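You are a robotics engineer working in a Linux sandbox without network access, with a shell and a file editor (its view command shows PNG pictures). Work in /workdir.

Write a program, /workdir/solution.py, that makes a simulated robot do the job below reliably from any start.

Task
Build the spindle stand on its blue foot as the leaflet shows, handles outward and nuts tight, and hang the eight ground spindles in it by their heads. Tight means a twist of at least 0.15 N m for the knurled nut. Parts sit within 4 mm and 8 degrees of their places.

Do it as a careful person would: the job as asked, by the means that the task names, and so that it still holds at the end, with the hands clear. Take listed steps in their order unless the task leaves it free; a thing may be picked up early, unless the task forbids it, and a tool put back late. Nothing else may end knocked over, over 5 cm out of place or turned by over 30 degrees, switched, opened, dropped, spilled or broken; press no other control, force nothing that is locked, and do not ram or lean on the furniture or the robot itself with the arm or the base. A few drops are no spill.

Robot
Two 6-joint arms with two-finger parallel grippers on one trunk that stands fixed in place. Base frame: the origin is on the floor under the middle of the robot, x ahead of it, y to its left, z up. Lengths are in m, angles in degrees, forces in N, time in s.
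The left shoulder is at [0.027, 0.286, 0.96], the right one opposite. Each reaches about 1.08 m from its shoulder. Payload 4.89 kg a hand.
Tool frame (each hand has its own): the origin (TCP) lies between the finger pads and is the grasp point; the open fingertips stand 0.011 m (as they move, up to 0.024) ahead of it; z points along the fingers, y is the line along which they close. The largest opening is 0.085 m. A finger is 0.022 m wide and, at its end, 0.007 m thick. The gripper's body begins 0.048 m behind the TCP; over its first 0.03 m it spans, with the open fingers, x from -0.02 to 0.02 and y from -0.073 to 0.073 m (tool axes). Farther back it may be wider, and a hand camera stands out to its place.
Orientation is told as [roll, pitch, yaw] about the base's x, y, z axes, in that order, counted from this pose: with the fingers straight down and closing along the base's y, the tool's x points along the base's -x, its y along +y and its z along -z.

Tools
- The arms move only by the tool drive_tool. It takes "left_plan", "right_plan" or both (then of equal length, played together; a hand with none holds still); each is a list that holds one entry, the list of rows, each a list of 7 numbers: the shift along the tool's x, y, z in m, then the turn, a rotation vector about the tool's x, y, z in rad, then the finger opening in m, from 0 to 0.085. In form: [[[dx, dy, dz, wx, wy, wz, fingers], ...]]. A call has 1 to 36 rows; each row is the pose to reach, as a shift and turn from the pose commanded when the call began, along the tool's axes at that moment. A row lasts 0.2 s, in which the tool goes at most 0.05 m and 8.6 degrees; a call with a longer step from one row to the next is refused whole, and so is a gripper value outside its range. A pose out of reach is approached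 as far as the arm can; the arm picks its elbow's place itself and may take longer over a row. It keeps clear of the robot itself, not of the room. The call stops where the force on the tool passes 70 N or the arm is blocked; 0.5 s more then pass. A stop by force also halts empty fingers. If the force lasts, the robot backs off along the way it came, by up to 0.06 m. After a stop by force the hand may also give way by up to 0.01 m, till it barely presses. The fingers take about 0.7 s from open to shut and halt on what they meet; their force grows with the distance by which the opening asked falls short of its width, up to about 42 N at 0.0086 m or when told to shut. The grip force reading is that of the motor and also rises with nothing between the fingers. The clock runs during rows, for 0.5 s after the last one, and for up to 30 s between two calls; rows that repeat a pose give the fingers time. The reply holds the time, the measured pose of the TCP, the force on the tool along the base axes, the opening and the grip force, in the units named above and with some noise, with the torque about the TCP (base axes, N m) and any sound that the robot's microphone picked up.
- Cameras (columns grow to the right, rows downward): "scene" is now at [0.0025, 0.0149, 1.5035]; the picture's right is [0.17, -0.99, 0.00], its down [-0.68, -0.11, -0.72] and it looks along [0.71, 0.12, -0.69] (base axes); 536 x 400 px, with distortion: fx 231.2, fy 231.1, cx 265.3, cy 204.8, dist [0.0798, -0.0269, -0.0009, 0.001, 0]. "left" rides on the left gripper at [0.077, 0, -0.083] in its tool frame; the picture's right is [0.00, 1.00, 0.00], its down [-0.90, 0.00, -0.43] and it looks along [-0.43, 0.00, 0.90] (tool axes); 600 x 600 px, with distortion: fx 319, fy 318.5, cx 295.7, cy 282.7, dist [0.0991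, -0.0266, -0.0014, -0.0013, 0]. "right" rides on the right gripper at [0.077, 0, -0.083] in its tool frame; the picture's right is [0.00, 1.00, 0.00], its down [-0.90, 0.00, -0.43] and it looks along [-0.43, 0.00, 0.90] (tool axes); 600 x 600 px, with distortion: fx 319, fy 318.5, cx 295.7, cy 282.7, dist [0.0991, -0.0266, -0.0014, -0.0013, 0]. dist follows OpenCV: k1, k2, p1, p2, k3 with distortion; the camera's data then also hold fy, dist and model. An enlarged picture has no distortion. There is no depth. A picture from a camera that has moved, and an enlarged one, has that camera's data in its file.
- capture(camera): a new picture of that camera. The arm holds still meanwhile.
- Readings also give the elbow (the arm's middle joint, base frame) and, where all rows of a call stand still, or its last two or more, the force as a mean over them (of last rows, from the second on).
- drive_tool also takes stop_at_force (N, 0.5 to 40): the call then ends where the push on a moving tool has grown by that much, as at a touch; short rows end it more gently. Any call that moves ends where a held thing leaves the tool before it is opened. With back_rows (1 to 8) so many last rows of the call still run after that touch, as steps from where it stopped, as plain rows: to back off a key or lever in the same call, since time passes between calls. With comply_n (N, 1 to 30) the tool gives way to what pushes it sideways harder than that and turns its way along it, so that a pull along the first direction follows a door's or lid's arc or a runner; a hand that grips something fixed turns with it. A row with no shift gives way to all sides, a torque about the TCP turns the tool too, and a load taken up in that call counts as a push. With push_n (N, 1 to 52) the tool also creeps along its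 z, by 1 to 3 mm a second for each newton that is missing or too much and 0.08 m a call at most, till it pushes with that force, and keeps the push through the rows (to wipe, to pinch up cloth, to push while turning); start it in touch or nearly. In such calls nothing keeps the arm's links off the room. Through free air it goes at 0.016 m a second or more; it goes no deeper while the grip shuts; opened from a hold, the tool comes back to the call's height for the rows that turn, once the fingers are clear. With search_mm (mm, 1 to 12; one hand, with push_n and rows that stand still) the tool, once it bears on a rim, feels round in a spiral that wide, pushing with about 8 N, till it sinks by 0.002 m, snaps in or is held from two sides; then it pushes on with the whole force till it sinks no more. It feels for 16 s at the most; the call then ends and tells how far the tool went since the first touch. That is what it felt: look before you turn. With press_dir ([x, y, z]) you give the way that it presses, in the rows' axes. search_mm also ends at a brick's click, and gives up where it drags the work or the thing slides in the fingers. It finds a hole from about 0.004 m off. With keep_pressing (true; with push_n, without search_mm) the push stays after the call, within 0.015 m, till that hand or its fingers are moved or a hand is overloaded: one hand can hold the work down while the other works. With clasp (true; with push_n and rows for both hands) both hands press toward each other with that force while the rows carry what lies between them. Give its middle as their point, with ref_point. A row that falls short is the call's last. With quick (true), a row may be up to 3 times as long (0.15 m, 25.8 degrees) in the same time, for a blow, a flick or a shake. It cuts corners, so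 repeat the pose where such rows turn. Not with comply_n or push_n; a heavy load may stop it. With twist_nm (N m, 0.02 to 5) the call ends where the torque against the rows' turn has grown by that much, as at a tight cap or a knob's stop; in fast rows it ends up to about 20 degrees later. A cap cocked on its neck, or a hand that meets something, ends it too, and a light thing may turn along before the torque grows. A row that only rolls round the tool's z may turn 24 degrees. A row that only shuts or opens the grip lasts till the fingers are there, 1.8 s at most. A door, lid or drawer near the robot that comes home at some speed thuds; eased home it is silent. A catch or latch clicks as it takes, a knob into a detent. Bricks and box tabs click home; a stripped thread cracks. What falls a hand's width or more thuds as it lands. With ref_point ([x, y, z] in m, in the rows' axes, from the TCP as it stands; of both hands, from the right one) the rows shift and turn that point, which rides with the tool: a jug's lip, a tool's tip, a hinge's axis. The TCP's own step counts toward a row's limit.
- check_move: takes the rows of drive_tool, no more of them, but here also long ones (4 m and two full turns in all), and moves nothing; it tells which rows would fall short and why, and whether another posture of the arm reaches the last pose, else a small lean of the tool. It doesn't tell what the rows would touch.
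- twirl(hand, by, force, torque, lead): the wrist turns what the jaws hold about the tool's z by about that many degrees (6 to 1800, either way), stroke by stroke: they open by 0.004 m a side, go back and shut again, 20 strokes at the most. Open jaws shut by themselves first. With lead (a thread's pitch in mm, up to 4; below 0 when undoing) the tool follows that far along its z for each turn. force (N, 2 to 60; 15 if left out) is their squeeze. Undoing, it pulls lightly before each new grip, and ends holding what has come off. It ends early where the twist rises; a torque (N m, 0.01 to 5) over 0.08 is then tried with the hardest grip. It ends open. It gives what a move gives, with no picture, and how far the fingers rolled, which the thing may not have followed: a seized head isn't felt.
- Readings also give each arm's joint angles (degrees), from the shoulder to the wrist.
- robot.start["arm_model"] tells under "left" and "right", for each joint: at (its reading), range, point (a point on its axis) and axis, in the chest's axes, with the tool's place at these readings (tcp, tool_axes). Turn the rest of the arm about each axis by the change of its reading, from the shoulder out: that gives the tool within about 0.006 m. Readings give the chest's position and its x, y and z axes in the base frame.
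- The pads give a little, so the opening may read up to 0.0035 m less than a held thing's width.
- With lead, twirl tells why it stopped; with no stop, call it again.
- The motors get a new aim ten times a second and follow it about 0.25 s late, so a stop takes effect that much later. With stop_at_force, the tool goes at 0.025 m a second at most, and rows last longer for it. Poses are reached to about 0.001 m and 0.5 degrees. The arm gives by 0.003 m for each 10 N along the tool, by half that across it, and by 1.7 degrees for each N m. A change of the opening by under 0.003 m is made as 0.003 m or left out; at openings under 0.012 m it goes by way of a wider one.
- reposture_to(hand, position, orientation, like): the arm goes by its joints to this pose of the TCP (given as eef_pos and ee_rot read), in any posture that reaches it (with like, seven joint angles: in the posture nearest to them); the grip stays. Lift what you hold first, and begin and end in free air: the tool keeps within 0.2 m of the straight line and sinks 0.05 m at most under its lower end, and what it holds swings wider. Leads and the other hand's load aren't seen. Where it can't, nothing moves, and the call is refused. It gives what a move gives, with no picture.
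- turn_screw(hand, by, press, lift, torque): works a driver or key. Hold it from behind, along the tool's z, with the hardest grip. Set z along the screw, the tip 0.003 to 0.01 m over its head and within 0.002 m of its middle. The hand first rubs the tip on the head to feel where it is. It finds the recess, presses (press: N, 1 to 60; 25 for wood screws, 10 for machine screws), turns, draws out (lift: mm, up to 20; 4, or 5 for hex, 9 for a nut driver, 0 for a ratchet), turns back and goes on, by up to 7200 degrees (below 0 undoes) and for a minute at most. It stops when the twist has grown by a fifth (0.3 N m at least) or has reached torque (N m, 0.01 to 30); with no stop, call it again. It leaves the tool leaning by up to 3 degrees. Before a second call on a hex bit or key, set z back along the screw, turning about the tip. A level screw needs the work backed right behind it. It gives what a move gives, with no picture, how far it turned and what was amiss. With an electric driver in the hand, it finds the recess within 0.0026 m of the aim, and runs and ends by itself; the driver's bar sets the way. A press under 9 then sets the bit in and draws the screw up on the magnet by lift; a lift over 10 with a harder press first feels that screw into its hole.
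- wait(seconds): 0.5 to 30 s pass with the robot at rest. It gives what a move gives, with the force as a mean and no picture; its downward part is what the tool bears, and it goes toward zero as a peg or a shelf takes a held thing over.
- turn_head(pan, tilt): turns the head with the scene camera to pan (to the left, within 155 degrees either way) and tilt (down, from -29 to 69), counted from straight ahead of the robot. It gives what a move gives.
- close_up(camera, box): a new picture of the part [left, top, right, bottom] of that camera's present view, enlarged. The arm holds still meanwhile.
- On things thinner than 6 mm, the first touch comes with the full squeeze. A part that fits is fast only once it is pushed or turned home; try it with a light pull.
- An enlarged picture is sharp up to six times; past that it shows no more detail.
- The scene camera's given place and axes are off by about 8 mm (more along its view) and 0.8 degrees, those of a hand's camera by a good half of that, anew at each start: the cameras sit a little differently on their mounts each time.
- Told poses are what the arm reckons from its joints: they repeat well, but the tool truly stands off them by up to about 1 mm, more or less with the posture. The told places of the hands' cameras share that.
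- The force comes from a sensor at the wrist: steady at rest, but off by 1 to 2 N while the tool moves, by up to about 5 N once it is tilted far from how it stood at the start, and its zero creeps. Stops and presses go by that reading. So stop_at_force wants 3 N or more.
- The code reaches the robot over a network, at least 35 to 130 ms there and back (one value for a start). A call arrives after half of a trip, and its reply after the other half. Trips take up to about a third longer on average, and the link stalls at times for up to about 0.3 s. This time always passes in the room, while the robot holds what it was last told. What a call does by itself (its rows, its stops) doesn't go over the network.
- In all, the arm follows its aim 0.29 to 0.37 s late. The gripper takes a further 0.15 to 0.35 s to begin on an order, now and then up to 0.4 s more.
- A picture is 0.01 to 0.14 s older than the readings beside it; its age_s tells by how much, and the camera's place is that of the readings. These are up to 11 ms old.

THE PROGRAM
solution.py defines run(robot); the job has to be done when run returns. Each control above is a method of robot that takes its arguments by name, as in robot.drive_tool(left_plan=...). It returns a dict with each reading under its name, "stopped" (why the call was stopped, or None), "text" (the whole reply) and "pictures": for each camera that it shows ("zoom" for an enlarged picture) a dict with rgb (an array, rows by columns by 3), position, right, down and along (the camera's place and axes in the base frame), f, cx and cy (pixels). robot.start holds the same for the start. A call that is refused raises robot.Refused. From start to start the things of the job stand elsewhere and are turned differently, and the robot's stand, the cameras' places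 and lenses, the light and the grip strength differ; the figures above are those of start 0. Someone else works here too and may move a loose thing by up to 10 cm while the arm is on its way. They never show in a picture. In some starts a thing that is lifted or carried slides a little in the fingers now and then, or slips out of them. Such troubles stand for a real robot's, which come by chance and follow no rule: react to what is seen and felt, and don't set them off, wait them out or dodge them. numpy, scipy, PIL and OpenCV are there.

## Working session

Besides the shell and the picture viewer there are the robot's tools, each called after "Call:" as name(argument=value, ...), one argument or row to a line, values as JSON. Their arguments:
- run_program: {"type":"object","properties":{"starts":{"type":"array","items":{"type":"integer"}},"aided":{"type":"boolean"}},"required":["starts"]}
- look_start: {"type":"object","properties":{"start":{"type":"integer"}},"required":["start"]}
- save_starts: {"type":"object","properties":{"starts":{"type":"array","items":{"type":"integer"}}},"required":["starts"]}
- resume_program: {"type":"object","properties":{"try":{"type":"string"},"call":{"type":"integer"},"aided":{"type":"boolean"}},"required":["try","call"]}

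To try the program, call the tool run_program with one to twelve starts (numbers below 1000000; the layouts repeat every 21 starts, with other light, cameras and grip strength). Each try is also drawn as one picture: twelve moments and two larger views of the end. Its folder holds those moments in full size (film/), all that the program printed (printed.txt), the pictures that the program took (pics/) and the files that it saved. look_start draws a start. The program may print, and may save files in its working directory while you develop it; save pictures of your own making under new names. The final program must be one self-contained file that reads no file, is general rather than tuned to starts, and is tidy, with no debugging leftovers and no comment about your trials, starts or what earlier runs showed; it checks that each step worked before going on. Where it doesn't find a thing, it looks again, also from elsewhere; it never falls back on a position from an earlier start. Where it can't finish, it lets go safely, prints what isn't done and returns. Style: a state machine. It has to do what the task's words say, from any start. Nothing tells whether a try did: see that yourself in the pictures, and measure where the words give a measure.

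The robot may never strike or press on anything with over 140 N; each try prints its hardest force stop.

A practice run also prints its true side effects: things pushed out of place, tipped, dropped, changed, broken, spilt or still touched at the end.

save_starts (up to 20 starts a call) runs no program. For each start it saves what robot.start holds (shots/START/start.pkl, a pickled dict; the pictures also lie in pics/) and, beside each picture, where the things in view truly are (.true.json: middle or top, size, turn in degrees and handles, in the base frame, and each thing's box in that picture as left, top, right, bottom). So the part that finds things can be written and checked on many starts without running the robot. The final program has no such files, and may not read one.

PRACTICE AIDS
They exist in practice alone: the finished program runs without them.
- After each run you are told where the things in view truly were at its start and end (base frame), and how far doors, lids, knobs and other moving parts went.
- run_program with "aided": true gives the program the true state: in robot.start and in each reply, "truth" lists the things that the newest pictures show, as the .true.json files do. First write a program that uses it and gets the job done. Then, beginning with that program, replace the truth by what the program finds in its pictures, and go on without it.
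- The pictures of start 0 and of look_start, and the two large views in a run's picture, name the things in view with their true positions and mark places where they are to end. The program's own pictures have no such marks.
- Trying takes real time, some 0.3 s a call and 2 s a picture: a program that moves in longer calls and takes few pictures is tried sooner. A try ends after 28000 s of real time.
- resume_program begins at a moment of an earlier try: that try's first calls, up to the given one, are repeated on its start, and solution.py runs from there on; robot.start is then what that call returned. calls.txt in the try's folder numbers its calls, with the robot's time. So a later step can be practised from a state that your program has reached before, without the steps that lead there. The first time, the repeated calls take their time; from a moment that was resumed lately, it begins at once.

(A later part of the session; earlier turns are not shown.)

Call:
run_program(
  starts=[372,373,374,375,376,377,378,379,380,381,382,383],
)

```text
start 372: the program ran to its end; ended at 1884 s after 762 calls; force stops 0; side effects: none; picture: runs/049_start372/film.png
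truly, at the start (base frame, m): stand foot middle [0.715, 0.264, 0.757], turned 109.0 degrees; hole plate middle [0.886, 0.594, 0.775], turned -86.0 degrees; lifting handle middle [0.735, 0.697, 0.754], turned -59.0 degrees; lifting handle middle [0.719, 0.509, 0.754], turned 169.0 degrees; stand leg middle [0.726, 0.047, 0.83], turned -92.0 degrees; stand leg middle [0.724, -0.013, 0.83], turned -92.0 degrees; stand leg middle [0.722, -0.073, 0.83], turned -92.0 degrees; stand leg middle [0.72, -0.133, 0.83], turned -92.0 degrees; ground spindle middle [0.847, 0.065, 0.772], turned -92.0 degrees; ground spindle middle [0.845, 0.033, 0.772], turned -92.0 degrees; ground spindle middle [0.844, 0.001, 0.772], turned -92.0 degrees; ground spindle middle [0.843, -0.031, 0.772], turned -92.0 degrees; ground spindle middle [0.842, -0.063, 0.772], turned -92.0 degrees; ground spindle middle [0.841, -0.095, 0.772], turned -92.0 degrees; ground spindle middle [0.84, -0.127, 0.772], turned -92.0 degrees; ground spindle middle [0.839, -0.159, 0.772], turned -92.0 degrees
truly, at the end (base frame, m): stand foot middle [0.757, 0.273, 0.757], turned 90.0 degrees; hole plate middle [0.757, 0.273, 0.877], turned -91.0 degrees; lifting handle middle [0.756, 0.163, 0.884], turned -90.0 degrees; lifting handle middle [0.758, 0.384, 0.884], turned 90.0 degrees; stand leg middle [0.807, 0.367, 0.824], turned -2.0 degrees; stand leg middle [0.707, 0.368, 0.824], turned -2.0 degrees; stand leg middle [0.706, 0.178, 0.824], turned -92.0 degrees; ground spindle middle [0.78, 0.327, 0.836], turned -2.0 degrees; ground spindle middle [0.779, 0.291, 0.836], turned 2.0 degrees; ground spindle middle [0.779, 0.255, 0.836], turned 0.0 degrees; ground spindle middle [0.779, 0.218, 0.836], turned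 2.0 degrees; ground spindle middle [0.736, 0.326, 0.836], turned 1.0 degrees; ground spindle middle [0.735, 0.291, 0.836], turned 1.0 degrees; ground spindle middle [0.735, 0.254, 0.836], turned -4.0 degrees; ground spindle middle [0.734, 0.219, 0.836], turned 0.0 degrees; knurled nut middle [0.807, 0.367, 0.897], turned -10.0 degrees

start 373: the program ran to its end; ended at 1976 s after 850 calls; force stops 0; side effects: none; picture: runs/049_start373/film.png
truly, at the start (base frame, m): stand foot middle [0.816, 0.163, 0.757], turned -87.0 degrees; hole plate middle [0.905, 0.515, 0.775], turned -79.0 degrees; lifting handle middle [0.751, 0.615, 0.754], turned 132.0 degrees; lifting handle middle [0.814, 0.407, 0.754], turned -154.0 degrees; stand leg middle [0.788, -0.038, 0.83], turned -96.0 degrees; stand leg middle [0.783, -0.098, 0.83], turned -96.0 degrees; stand leg middle [0.777, -0.158, 0.83], turned -96.0 degrees; stand leg middle [0.771, -0.217, 0.83], turned -96.0 degrees; ground spindle middle [0.91, -0.028, 0.772], turned -96.0 degrees; ground spindle middle [0.907, -0.06, 0.772], turned -96.0 degrees; ground spindle middle [0.904, -0.092, 0.772], turned -96.0 degrees; ground spindle middle [0.901, -0.124, 0.772], turned -96.0 degrees; ground spindle middle [0.897, -0.156, 0.772], turned -96.0 degrees; ground spindle middle [0.894, -0.188, 0.772], turned -96.0 degrees; ground spindle middle [0.891, -0.219, 0.772], turned -96.0 degrees; ground spindle middle [0.888, -0.251, 0.772], turned -96.0 degrees
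truly, at the end (base frame, m): stand foot middle [0.743, 0.183, 0.757], turned -90.0 degrees; hole plate middle [0.742, 0.183, 0.877], turned -90.0 degrees; lifting handle middle [0.743, 0.072, 0.884], turned -90.0 degrees; lifting handle middle [0.742, 0.294, 0.884], turned 90.0 degrees; stand leg middle [0.793, 0.278, 0.824], turned -2.0 degrees; stand leg middle [0.693, 0.277, 0.824], turned -1.0 degrees; stand leg middle [0.693, 0.088, 0.824], turned -91.0 degrees; ground spindle middle [0.765, 0.237, 0.836], turned -2.0 degrees; ground spindle middle [0.764, 0.201, 0.836], turned -2.0 degrees; ground spindle middle [0.764, 0.164, 0.836], turned 1.0 degrees; ground spindle middle [0.765, 0.129, 0.836], turned 2.0 degrees; ground spindle middle [0.72, 0.236, 0.836], turned -2.0 degrees; ground spindle middle [0.721, 0.2, 0.836], turned -3.0 degrees; ground spindle middle [0.721, 0.164, 0.836], turned -3.0 degrees; ground spindle middle [0.72, 0.128, 0.836], turned -2.0 degrees; knurled nut middle [0.793, 0.278, 0.897], turned 12.0 degrees
FETCH_NUT: the nut is no longer where it was

start 374: the program ran to its end; ended at 1971 s after 835 calls; force stops 0; side effects: none; picture: runs/049_start374/film.png
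truly, at the start (base frame, m): stand foot middle [0.69, 0.083, 0.757], turned 167.0 degrees; hole plate middle [0.803, 0.461, 0.775], turned -98.0 degrees; lifting handle middle [0.674, 0.535, 0.754], turned 171.0 degrees; lifting handle middle [0.654, 0.344, 0.754], turned 166.0 degrees; stand leg middle [0.676, -0.099, 0.83], turned -88.0 degrees; stand leg middle [0.678, -0.159, 0.83], turned -88.0 degrees; stand leg middle [0.681, -0.219, 0.83], turned -88.0 degrees; stand leg middle [0.683, -0.279, 0.83], turned -88.0 degrees; ground spindle middle [0.795, -0.072, 0.772], turned -88.0 degrees; ground spindle middle [0.796, -0.104, 0.772], turned -88.0 degrees; ground spindle middle [0.797, -0.136, 0.772], turned -88.0 degrees; ground spindle middle [0.799, -0.168, 0.772], turned -88.0 degrees; ground spindle middle [0.8, -0.2, 0.772], turned -88.0 degrees; ground spindle middle [0.801, -0.232, 0.772], turned -88.0 degrees; ground spindle middle [0.803, -0.264, 0.772], turned -88.0 degrees; ground spindle middle [0.804, -0.296, 0.772], turned -88.0 degrees
truly, at the end (base frame, m): stand foot middle [0.675, 0.114, 0.757], turned 90.0 degrees; hole plate middle [0.675, 0.113, 0.877], turned -89.0 degrees; lifting handle middle [0.676, 0.003, 0.884], turned -89.0 degrees; lifting handle middle [0.674, 0.224, 0.884], turned 91.0 degrees; stand leg middle [0.725, 0.209, 0.824], turned -1.0 degrees; stand leg middle [0.726, 0.02, 0.824], turned -1.0 degrees; stand leg middle [0.625, 0.208, 0.824], turned 0.0 degrees; stand leg middle [0.626, 0.019, 0.824], turned -92.0 degrees; ground spindle middle [0.697, 0.168, 0.836], turned 2.0 degrees; ground spindle middle [0.697, 0.131, 0.836], turned 0.0 degrees; ground spindle middle [0.698, 0.095, 0.836], turned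 2.0 degrees; ground spindle middle [0.698, 0.06, 0.836], turned 1.0 degrees; ground spindle middle [0.653, 0.167, 0.836], turned -2.0 degrees; ground spindle middle [0.653, 0.131, 0.836], turned -1.0 degrees; ground spindle middle [0.653, 0.095, 0.836], turned -2.0 degrees; ground spindle middle [0.654, 0.059, 0.836], turned -6.0 degrees
TURN_NUT: the nut is no longer where it was

start 375: the program ran to its end; ended at 2026 s after 808 calls; force stops 0; side effects: none; picture: runs/049_start375/film.png
truly, at the start (base frame, m): stand foot middle [0.848, 0.126, 0.757], turned 87.0 degrees; hole plate middle [0.884, 0.431, 0.775], turned -86.0 degrees; lifting handle middle [0.76, 0.561, 0.754], turned 3.0 degrees; lifting handle middle [0.764, 0.416, 0.754], turned 129.0 degrees; stand leg middle [0.761, -0.078, 0.83], turned -87.0 degrees; stand leg middle [0.764, -0.138, 0.83], turned -87.0 degrees; stand leg middle [0.767, -0.198, 0.83], turned -87.0 degrees; stand leg middle [0.77, -0.258, 0.83], turned -87.0 degrees; ground spindle middle [0.88, -0.05, 0.772], turned -87.0 degrees; ground spindle middle [0.882, -0.082, 0.772], turned -87.0 degrees; ground spindle middle [0.883, -0.114, 0.772], turned -87.0 degrees; ground spindle middle [0.885, -0.146, 0.772], turned -87.0 degrees; ground spindle middle [0.886, -0.178, 0.772], turned -87.0 degrees; ground spindle middle [0.888, -0.21, 0.772], turned -87.0 degrees; ground spindle middle [0.889, -0.242, 0.772], turned -87.0 degrees; ground spindle middle [0.89, -0.274, 0.772], turned -87.0 degrees
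truly, at the end (base frame, m): stand foot middle [0.744, 0.129, 0.757], turned 90.0 degrees; hole plate middle [0.744, 0.129, 0.877], turned -90.0 degrees; lifting handle middle [0.743, 0.24, 0.884], turned 91.0 degrees; lifting handle middle [0.745, 0.019, 0.884], turned -89.0 degrees; stand leg middle [0.793, 0.225, 0.824], turned -1.0 degrees; stand leg middle [0.794, 0.035, 0.824], turned -1.0 degrees; stand leg middle [0.694, 0.224, 0.824], turned -1.0 degrees; stand leg middle [0.695, 0.034, 0.824], turned -91.0 degrees; ground spindle middle [0.767, 0.184, 0.836], turned 4.0 degrees; ground spindle middle [0.767, 0.148, 0.836], turned 4.0 degrees; ground spindle middle [0.767, 0.111, 0.836], turned 3.0 degrees; ground spindle middle [0.767, 0.075, 0.836], turned 2.0 degrees; ground spindle middle [0.723, 0.183, 0.836], turned 3.0 degrees; ground spindle middle [0.722, 0.147, 0.836], turned -1.0 degrees; ground spindle middle [0.722, 0.111, 0.836], turned 8.0 degrees; ground spindle middle [0.723, 0.076, 0.836], turned 11.0 degrees

start 376: the program ran to its end; ended at 2008 s after 864 calls; force stops 0; side effects: none; picture: runs/049_start376/film.png
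truly, at the start (base frame, m): stand foot middle [0.83, 0.175, 0.757], turned 9.0 degrees; hole plate middle [0.964, 0.551, 0.775], turned -86.0 degrees; lifting handle middle [0.803, 0.599, 0.754], turned -81.0 degrees; lifting handle middle [0.867, 0.447, 0.754], turned 5.0 degrees; stand leg middle [0.793, -0.048, 0.83], turned -90.0 degrees; stand leg middle [0.793, -0.108, 0.83], turned -90.0 degrees; stand leg middle [0.792, -0.168, 0.83], turned -90.0 degrees; stand leg middle [0.792, -0.228, 0.83], turned -90.0 degrees; ground spindle middle [0.913, -0.026, 0.772], turned -90.0 degrees; ground spindle middle [0.913, -0.058, 0.772], turned -90.0 degrees; ground spindle middle [0.913, -0.09, 0.772], turned -90.0 degrees; ground spindle middle [0.913, -0.122, 0.772], turned -90.0 degrees; ground spindle middle [0.912, -0.154, 0.772], turned -90.0 degrees; ground spindle middle [0.912, -0.186, 0.772], turned -90.0 degrees; ground spindle middle [0.912, -0.218, 0.772], turned -90.0 degrees; ground spindle middle [0.912, -0.25, 0.772], turned -90.0 degrees
truly, at the end (base frame, m): stand foot middle [0.74, 0.201, 0.757], turned 90.0 degrees; hole plate middle [0.739, 0.201, 0.877], turned -90.0 degrees; lifting handle middle [0.74, 0.312, 0.884], turned 91.0 degrees; lifting handle middle [0.74, 0.091, 0.884], turned -90.0 degrees; stand leg middle [0.789, 0.297, 0.824], turned -1.0 degrees; stand leg middle [0.69, 0.296, 0.824], turned 0.0 degrees; stand leg middle [0.69, 0.106, 0.824], turned -91.0 degrees; ground spindle middle [0.762, 0.255, 0.836], turned 8.0 degrees; ground spindle middle [0.762, 0.219, 0.836], turned -11.0 degrees; ground spindle middle [0.762, 0.183, 0.836], turned 11.0 degrees; ground spindle middle [0.762, 0.147, 0.836], turned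 9.0 degrees; ground spindle middle [0.718, 0.255, 0.836], turned -10.0 degrees; ground spindle middle [0.718, 0.219, 0.836], turned -12.0 degrees; ground spindle middle [0.718, 0.183, 0.836], turned -8.0 degrees; ground spindle middle [0.717, 0.148, 0.836], turned -10.0 degrees; knurled nut middle [0.789, 0.297, 0.897], turned 23.0 degrees
FETCH_SPINDLE: the spindle has left the hand

start 377: the program ran to its end; ended at 1986 s after 819 calls; force stops 0; side effects: none; picture: runs/049_start377/film.png
truly, at the start (base frame, m): stand foot middle [0.753, 0.111, 0.757], turned -151.0 degrees; hole plate middle [0.835, 0.467, 0.775], turned -84.0 degrees; lifting handle middle [0.676, 0.521, 0.754], turned -118.0 degrees; lifting handle middle [0.7, 0.354, 0.754], turned -41.0 degrees; stand leg middle [0.723, -0.09, 0.83], turned -88.0 degrees; stand leg middle [0.725, -0.15, 0.83], turned -88.0 degrees; stand leg middle [0.727, -0.21, 0.83], turned -88.0 degrees; stand leg middle [0.729, -0.27, 0.83], turned -88.0 degrees; ground spindle middle [0.842, -0.064, 0.772], turned -88.0 degrees; ground spindle middle [0.843, -0.096, 0.772], turned -88.0 degrees; ground spindle middle [0.844, -0.128, 0.772], turned -88.0 degrees; ground spindle middle [0.845, -0.16, 0.772], turned -88.0 degrees; ground spindle middle [0.846, -0.192, 0.772], turned -88.0 degrees; ground spindle middle [0.848, -0.224, 0.772], turned -88.0 degrees; ground spindle middle [0.849, -0.256, 0.772], turned -88.0 degrees; ground spindle middle [0.85, -0.288, 0.772], turned -88.0 degrees
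truly, at the end (base frame, m): stand foot middle [0.724, 0.144, 0.757], turned -90.0 degrees; hole plate middle [0.724, 0.145, 0.877], turned -90.0 degrees; lifting handle middle [0.724, 0.255, 0.884], turned 90.0 degrees; lifting handle middle [0.724, 0.034, 0.884], turned -90.0 degrees; stand leg middle [0.774, 0.239, 0.824], turned -1.0 degrees; stand leg middle [0.773, 0.049, 0.824], turned -2.0 degrees; stand leg middle [0.674, 0.24, 0.824], turned -1.0 degrees; stand leg middle [0.673, 0.049, 0.824], turned -92.0 degrees; ground spindle middle [0.746, 0.199, 0.836], turned 2.0 degrees; ground spindle middle [0.747, 0.162, 0.836], turned 4.0 degrees; ground spindle middle [0.747, 0.127, 0.836], turned 1.0 degrees; ground spindle middle [0.747, 0.09, 0.836], turned 3.0 degrees; ground spindle middle [0.703, 0.198, 0.836], turned -7.0 degrees; ground spindle middle [0.703, 0.162, 0.836], turned -5.0 degrees; ground spindle middle [0.703, 0.127, 0.836], turned -8.0 degrees; ground spindle middle [0.702, 0.09, 0.836], turned -7.0 degrees
PLACE_FOOT: the foot is no longer where it was

start 378: the program ran to its end; ended at 1947 s after 804 calls; force stops 0; side effects: none; picture: runs/049_start378/film.png
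truly, at the start (base frame, m): stand foot middle [0.812, 0.118, 0.757], turned -110.0 degrees; hole plate middle [0.883, 0.45, 0.775], turned -84.0 degrees; lifting handle middle [0.703, 0.542, 0.754], turned -136.0 degrees; lifting handle middle [0.737, 0.363, 0.754], turned -84.0 degrees; stand leg middle [0.77, -0.094, 0.83], turned -89.0 degrees; stand leg middle [0.772, -0.154, 0.83], turned -89.0 degrees; stand leg middle [0.773, -0.214, 0.83], turned -89.0 degrees; stand leg middle [0.775, -0.274, 0.83], turned -89.0 degrees; ground spindle middle [0.89, -0.069, 0.772], turned -89.0 degrees; ground spindle middle [0.89, -0.101, 0.772], turned -89.0 degrees; ground spindle middle [0.891, -0.133, 0.772], turned -89.0 degrees; ground spindle middle [0.892, -0.165, 0.772], turned -89.0 degrees; ground spindle middle [0.893, -0.197, 0.772], turned -89.0 degrees; ground spindle middle [0.893, -0.229, 0.772], turned -89.0 degrees; ground spindle middle [0.894, -0.261, 0.772], turned -89.0 degrees; ground spindle middle [0.895, -0.293, 0.772], turned -89.0 degrees
truly, at the end (base frame, m): stand foot middle [0.747, 0.126, 0.757], turned -90.0 degrees; hole plate middle [0.747, 0.126, 0.877], turned -90.0 degrees; lifting handle middle [0.746, 0.237, 0.884], turned 91.0 degrees; lifting handle middle [0.747, 0.015, 0.884], turned -90.0 degrees; stand leg middle [0.797, 0.221, 0.824], turned -1.0 degrees; stand leg middle [0.797, 0.031, 0.824], turned -1.0 degrees; stand leg middle [0.696, 0.221, 0.824], turned -1.0 degrees; stand leg middle [0.696, 0.031, 0.824], turned -91.0 degrees; ground spindle middle [0.769, 0.179, 0.836], turned 2.0 degrees; ground spindle middle [0.77, 0.144, 0.836], turned 6.0 degrees; ground spindle middle [0.769, 0.108, 0.836], turned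 9.0 degrees; ground spindle middle [0.77, 0.071, 0.836], turned 3.0 degrees; ground spindle middle [0.725, 0.179, 0.836], turned 7.0 degrees; ground spindle middle [0.726, 0.143, 0.836], turned 2.0 degrees; ground spindle middle [0.726, 0.108, 0.836], turned 4.0 degrees; ground spindle middle [0.726, 0.072, 0.836], turned 3.0 degrees

start 379: the program ran to its end; ended at 2005 s after 847 calls; force stops 0; side effects: none; picture: runs/049_start379/film.png
truly, at the start (base frame, m): stand foot middle [0.782, 0.113, 0.757], turned 154.0 degrees; hole plate middle [0.846, 0.438, 0.775], turned -86.0 degrees; lifting handle middle [0.637, 0.563, 0.754], turned -140.0 degrees; lifting handle middle [0.714, 0.402, 0.754], turned -82.0 degrees; stand leg middle [0.715, -0.09, 0.83], turned -90.0 degrees; stand leg middle [0.715, -0.15, 0.83], turned -90.0 degrees; stand leg middle [0.715, -0.21, 0.83], turned -90.0 degrees; stand leg middle [0.715, -0.27, 0.83], turned -90.0 degrees; ground spindle middle [0.835, -0.068, 0.772], turned -90.0 degrees; ground spindle middle [0.835, -0.1, 0.772], turned -90.0 degrees; ground spindle middle [0.835, -0.132, 0.772], turned -90.0 degrees; ground spindle middle [0.835, -0.164, 0.772], turned -90.0 degrees; ground spindle middle [0.835, -0.196, 0.772], turned -90.0 degrees; ground spindle middle [0.835, -0.228, 0.772], turned -90.0 degrees; ground spindle middle [0.835, -0.26, 0.772], turned -90.0 degrees; ground spindle middle [0.835, -0.292, 0.772], turned -90.0 degrees
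truly, at the end (base frame, m): stand foot middle [0.709, 0.128, 0.757], turned 90.0 degrees; hole plate middle [0.709, 0.127, 0.877], turned -90.0 degrees; lifting handle middle [0.708, 0.238, 0.884], turned 90.0 degrees; lifting handle middle [0.709, 0.017, 0.884], turned -90.0 degrees; stand leg middle [0.759, 0.222, 0.824], turned -1.0 degrees; stand leg middle [0.759, 0.032, 0.824], turned -2.0 degrees; stand leg middle [0.659, 0.223, 0.824], turned -1.0 degrees; stand leg middle [0.659, 0.033, 0.824], turned -92.0 degrees; ground spindle middle [0.731, 0.182, 0.836], turned 0.0 degrees; ground spindle middle [0.731, 0.145, 0.836], turned -2.0 degrees; ground spindle middle [0.731, 0.109, 0.836], turned 6.0 degrees; ground spindle middle [0.731, 0.073, 0.836], turned -2.0 degrees; ground spindle middle [0.687, 0.18, 0.836], turned -3.0 degrees; ground spindle middle [0.687, 0.145, 0.836], turned -4.0 degrees; ground spindle middle [0.687, 0.11, 0.836], turned 6.0 degrees; ground spindle middle [0.687, 0.073, 0.836], turned -4.0 degrees

start 380: the program ran to its end; ended at 1956 s after 817 calls; force stops 0; side effects: none; picture: runs/049_start380/film.png
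truly, at the start (base frame, m): stand foot middle [0.805, 0.167, 0.757], turned 117.0 degrees; hole plate middle [0.881, 0.471, 0.775], turned -90.0 degrees; lifting handle middle [0.695, 0.621, 0.753], turned 175.0 degrees; lifting handle middle [0.726, 0.401, 0.754], turned -90.0 degrees; stand leg middle [0.794, -0.057, 0.83], turned -93.0 degrees; stand leg middle [0.792, -0.116, 0.83], turned -93.0 degrees; stand leg middle [0.789, -0.176, 0.83], turned -93.0 degrees; stand leg middle [0.786, -0.236, 0.83], turned -93.0 degrees; ground spindle middle [0.915, -0.04, 0.772], turned -93.0 degrees; ground spindle middle [0.914, -0.072, 0.772], turned -93.0 degrees; ground spindle middle [0.912, -0.104, 0.772], turned -93.0 degrees; ground spindle middle [0.911, -0.136, 0.772], turned -93.0 degrees; ground spindle middle [0.909, -0.168, 0.772], turned -93.0 degrees; ground spindle middle [0.908, -0.2, 0.772], turned -93.0 degrees; ground spindle middle [0.906, -0.232, 0.772], turned -93.0 degrees; ground spindle middle [0.905, -0.264, 0.772], turned -93.0 degrees
truly, at the end (base frame, m): stand foot middle [0.745, 0.162, 0.757], turned 90.0 degrees; hole plate middle [0.746, 0.162, 0.877], turned -90.0 degrees; lifting handle middle [0.745, 0.273, 0.884], turned 90.0 degrees; lifting handle middle [0.745, 0.051, 0.884], turned -91.0 degrees; stand leg middle [0.796, 0.257, 0.824], turned -2.0 degrees; stand leg middle [0.795, 0.067, 0.824], turned -2.0 degrees; stand leg middle [0.696, 0.257, 0.824], turned -2.0 degrees; stand leg middle [0.695, 0.067, 0.824], turned -91.0 degrees; ground spindle middle [0.768, 0.216, 0.836], turned 6.0 degrees; ground spindle middle [0.768, 0.18, 0.836], turned 6.0 degrees; ground spindle middle [0.768, 0.143, 0.836], turned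 10.0 degrees; ground spindle middle [0.768, 0.107, 0.836], turned 5.0 degrees; ground spindle middle [0.724, 0.217, 0.836], turned 4.0 degrees; ground spindle middle [0.724, 0.18, 0.836], turned -10.0 degrees; ground spindle middle [0.724, 0.145, 0.836], turned 7.0 degrees; ground spindle middle [0.724, 0.108, 0.836], turned 6.0 degrees

start 381: the program ran to its end; ended at 1801 s after 744 calls; force stops 0; side effects: none; picture: runs/049_start381/film.png
truly, at the start (base frame, m): stand foot middle [0.75, 0.158, 0.757], turned 154.0 degrees; hole plate middle [0.885, 0.483, 0.775], turned -92.0 degrees; lifting handle middle [0.71, 0.598, 0.754], turned 57.0 degrees; lifting handle middle [0.735, 0.383, 0.754], turned 123.0 degrees; stand leg middle [0.715, -0.04, 0.83], turned -90.0 degrees; stand leg middle [0.715, -0.1, 0.83], turned -90.0 degrees; stand leg middle [0.715, -0.16, 0.83], turned -90.0 degrees; stand leg middle [0.715, -0.22, 0.83], turned -90.0 degrees; ground spindle middle [0.835, -0.018, 0.772], turned -90.0 degrees; ground spindle middle [0.835, -0.05, 0.772], turned -90.0 degrees; ground spindle middle [0.835, -0.082, 0.772], turned -90.0 degrees; ground spindle middle [0.835, -0.114, 0.772], turned -90.0 degrees; ground spindle middle [0.835, -0.146, 0.772], turned -90.0 degrees; ground spindle middle [0.835, -0.178, 0.772], turned -90.0 degrees; ground spindle middle [0.835, -0.21, 0.772], turned -90.0 degrees; ground spindle middle [0.835, -0.242, 0.772], turned -90.0 degrees
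truly, at the end (base frame, m): stand foot middle [0.729, 0.178, 0.757], turned 90.0 degrees; hole plate middle [0.729, 0.179, 0.877], turned -89.0 degrees; lifting handle middle [0.728, 0.289, 0.884], turned 91.0 degrees; lifting handle middle [0.73, 0.068, 0.884], turned -90.0 degrees; stand leg middle [0.779, 0.274, 0.824], turned -1.0 degrees; stand leg middle [0.679, 0.273, 0.824], turned -1.0 degrees; stand leg middle [0.68, 0.083, 0.824], turned -91.0 degrees; ground spindle middle [0.751, 0.233, 0.836], turned 10.0 degrees; ground spindle middle [0.752, 0.198, 0.836], turned 9.0 degrees; ground spindle middle [0.752, 0.161, 0.836], turned 12.0 degrees; ground spindle middle [0.751, 0.126, 0.836], turned 8.0 degrees; ground spindle middle [0.706, 0.233, 0.836], turned 8.0 degrees; ground spindle middle [0.708, 0.198, 0.836], turned 6.0 degrees; ground spindle middle [0.708, 0.161, 0.836], turned 8.0 degrees; ground spindle middle [0.708, 0.125, 0.836], turned 7.0 degrees; knurled nut middle [0.779, 0.274, 0.897], turned 51.0 degrees

start 382: the program ran to its end; ended at 1909 s after 782 calls; force stops 0; side effects: none; picture: runs/049_start382/film.png
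truly, at the start (base frame, m): stand foot middle [0.828, 0.169, 0.757], turned 28.0 degrees; hole plate middle [0.957, 0.514, 0.775], turned -89.0 degrees; lifting handle middle [0.777, 0.53, 0.754], turned -90.0 degrees; lifting handle middle [0.804, 0.44, 0.754], turned -89.0 degrees; stand leg middle [0.779, -0.046, 0.83], turned -98.0 degrees; stand leg middle [0.77, -0.105, 0.83], turned -98.0 degrees; stand leg middle [0.761, -0.165, 0.83], turned -98.0 degrees; stand leg middle [0.752, -0.224, 0.83], turned -98.0 degrees; ground spindle middle [0.9, -0.042, 0.772], turned -98.0 degrees; ground spindle middle [0.896, -0.073, 0.772], turned -98.0 degrees; ground spindle middle [0.891, -0.105, 0.772], turned -98.0 degrees; ground spindle middle [0.886, -0.137, 0.772], turned -98.0 degrees; ground spindle middle [0.882, -0.168, 0.772], turned -98.0 degrees; ground spindle middle [0.877, -0.2, 0.772], turned -98.0 degrees; ground spindle middle [0.872, -0.232, 0.772], turned -98.0 degrees; ground spindle middle [0.868, -0.263, 0.772], turned -98.0 degrees
truly, at the end (base frame, m): stand foot middle [0.742, 0.198, 0.757], turned 90.0 degrees; hole plate middle [0.742, 0.198, 0.877], turned -90.0 degrees; lifting handle middle [0.743, 0.309, 0.884], turned 90.0 degrees; lifting handle middle [0.74, 0.088, 0.884], turned -90.0 degrees; stand leg middle [0.792, 0.293, 0.824], turned -1.0 degrees; stand leg middle [0.693, 0.293, 0.824], turned -1.0 degrees; stand leg middle [0.691, 0.103, 0.824], turned -92.0 degrees; ground spindle middle [0.765, 0.252, 0.836], turned 0.0 degrees; ground spindle middle [0.765, 0.215, 0.836], turned 1.0 degrees; ground spindle middle [0.764, 0.179, 0.836], turned 1.0 degrees; ground spindle middle [0.764, 0.143, 0.836], turned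 -1.0 degrees; ground spindle middle [0.721, 0.252, 0.836], turned -2.0 degrees; ground spindle middle [0.721, 0.216, 0.836], turned -1.0 degrees; ground spindle middle [0.721, 0.18, 0.836], turned -1.0 degrees; ground spindle middle [0.72, 0.144, 0.836], turned 0.0 degrees; knurled nut middle [0.792, 0.293, 0.897], turned 176.0 degrees

start 383: the program ran to its end; ended at 2335 s after 1046 calls; force stops 0; side effects: none; picture: runs/049_start383/film.png
truly, at the start (base frame, m): stand foot middle [0.824, 0.244, 0.757], turned 16.0 degrees; hole plate middle [0.894, 0.516, 0.775], turned -94.0 degrees; lifting handle middle [0.667, 0.63, 0.753], turned -6.0 degrees; lifting handle middle [0.787, 0.509, 0.754], turned 177.0 degrees; stand leg middle [0.765, 0.01, 0.83], turned -90.0 degrees; stand leg middle [0.765, -0.05, 0.83], turned -90.0 degrees; stand leg middle [0.765, -0.11, 0.83], turned -90.0 degrees; stand leg middle [0.765, -0.17, 0.83], turned -90.0 degrees; ground spindle middle [0.885, 0.032, 0.772], turned -90.0 degrees; ground spindle middle [0.885, 0.0, 0.772], turned -90.0 degrees; ground spindle middle [0.885, -0.032, 0.772], turned -90.0 degrees; ground spindle middle [0.885, -0.064, 0.772], turned -90.0 degrees; ground spindle middle [0.885, -0.096, 0.772], turned -90.0 degrees; ground spindle middle [0.885, -0.128, 0.772], turned -90.0 degrees; ground spindle middle [0.885, -0.16, 0.772], turned -90.0 degrees; ground spindle middle [0.885, -0.192, 0.772], turned -90.0 degrees
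truly, at the end (base frame, m): stand foot middle [0.75, 0.224, 0.757], turned 90.0 degrees; hole plate middle [0.75, 0.225, 0.877], turned -90.0 degrees; lifting handle middle [0.75, 0.336, 0.884], turned 90.0 degrees; lifting handle middle [0.75, 0.114, 0.884], turned -90.0 degrees; stand leg middle [0.8, 0.32, 0.824], turned -1.0 degrees; stand leg middle [0.7, 0.319, 0.824], turned -1.0 degrees; stand leg middle [0.7, 0.129, 0.824], turned -92.0 degrees; ground spindle middle [0.773, 0.28, 0.836], turned 2.0 degrees; ground spindle middle [0.773, 0.243, 0.836], turned 3.0 degrees; ground spindle middle [0.773, 0.207, 0.836], turned 8.0 degrees; ground spindle middle [0.772, 0.172, 0.836], turned 3.0 degrees; ground spindle middle [0.728, 0.279, 0.836], turned 1.0 degrees; ground spindle middle [0.729, 0.243, 0.836], turned -8.0 degrees; ground spindle middle [0.728, 0.208, 0.836], turned 0.0 degrees; ground spindle middle [0.728, 0.171, 0.836], turned 0.0 degrees; knurled nut middle [0.8, 0.32, 0.897], turned 46.0 degrees
SEAT_LEG: the left arm was stopped: stopped in row 16 (left hand): the held thing left the tool; the commanded pose is now the measured one
SEAT_LEG: the leg has left the hand
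FETCH_PLATE: the left arm was stopped: stopped in row 11 (left hand): the held thing left the tool; the commanded pose is now the measured one
SEAT_HANDLE: the left arm was stopped: stopped in row 8 (left hand): the held thing left the tool; the commanded pose is now the measured one
```

```bash
cd /workdir && cmp solution.py final_049.py && echo same && cat dev/ends.py && python3 dev/ends.py 049; tail -n 3 runs/049_start3*/printed.txt | grep -v "^$" | cut -c1-160 | head -60
```

```text
same
exec(open('dev/off.py').read())
ims=[]
for f in sorted(glob.glob(f'runs/{sys.argv[1]}_start*'),key=lambda s:int(s.split('start')[1])):
    zs=sorted(glob.glob(f+'/pics/*zoom*.png'),key=lambda s:int(os.path.basename(s).split('_')[0]))[-2:]
    for z in zs:
        im=np.ascontiguousarray(cv2.imread(z)[::-1,::-1,::-1]); im=np.clip(im*1.4,0,255).astype(np.uint8); cv2.putText(im,f.split('start')[1],(8,40),0,1.3,(255,255,255),3); ims.append(im)
show(ims,6,300)
==> runs/049_start372/printed.txt <==
==> runs/049_start373/printed.txt <==
FETCH_NUT: the nut is no longer where it was
==> runs/049_start374/printed.txt <==
TURN_NUT: the nut is no longer where it was
==> runs/049_start375/printed.txt <==
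==> runs/049_start376/printed.txt <==
FETCH_SPINDLE: the spindle has left the hand
==> runs/049_start377/printed.txt <==
PLACE_FOOT: the foot is no longer where it was
==> runs/049_start378/printed.txt <==
==> runs/049_start379/printed.txt <==
==> runs/049_start380/printed.txt <==
==> runs/049_start381/printed.txt <==
==> runs/049_start382/printed.txt <==
==> runs/049_start383/printed.txt <==
SEAT_LEG: the leg has left the hand
FETCH_PLATE: the left arm was stopped: stopped in row 11 (left hand): the held thing left the tool; the commanded pose is now the measured one
SEAT_HANDLE: the left arm was stopped: stopped in row 8 (left hand): the held thing left the tool; the commanded pose is now the measured one
```

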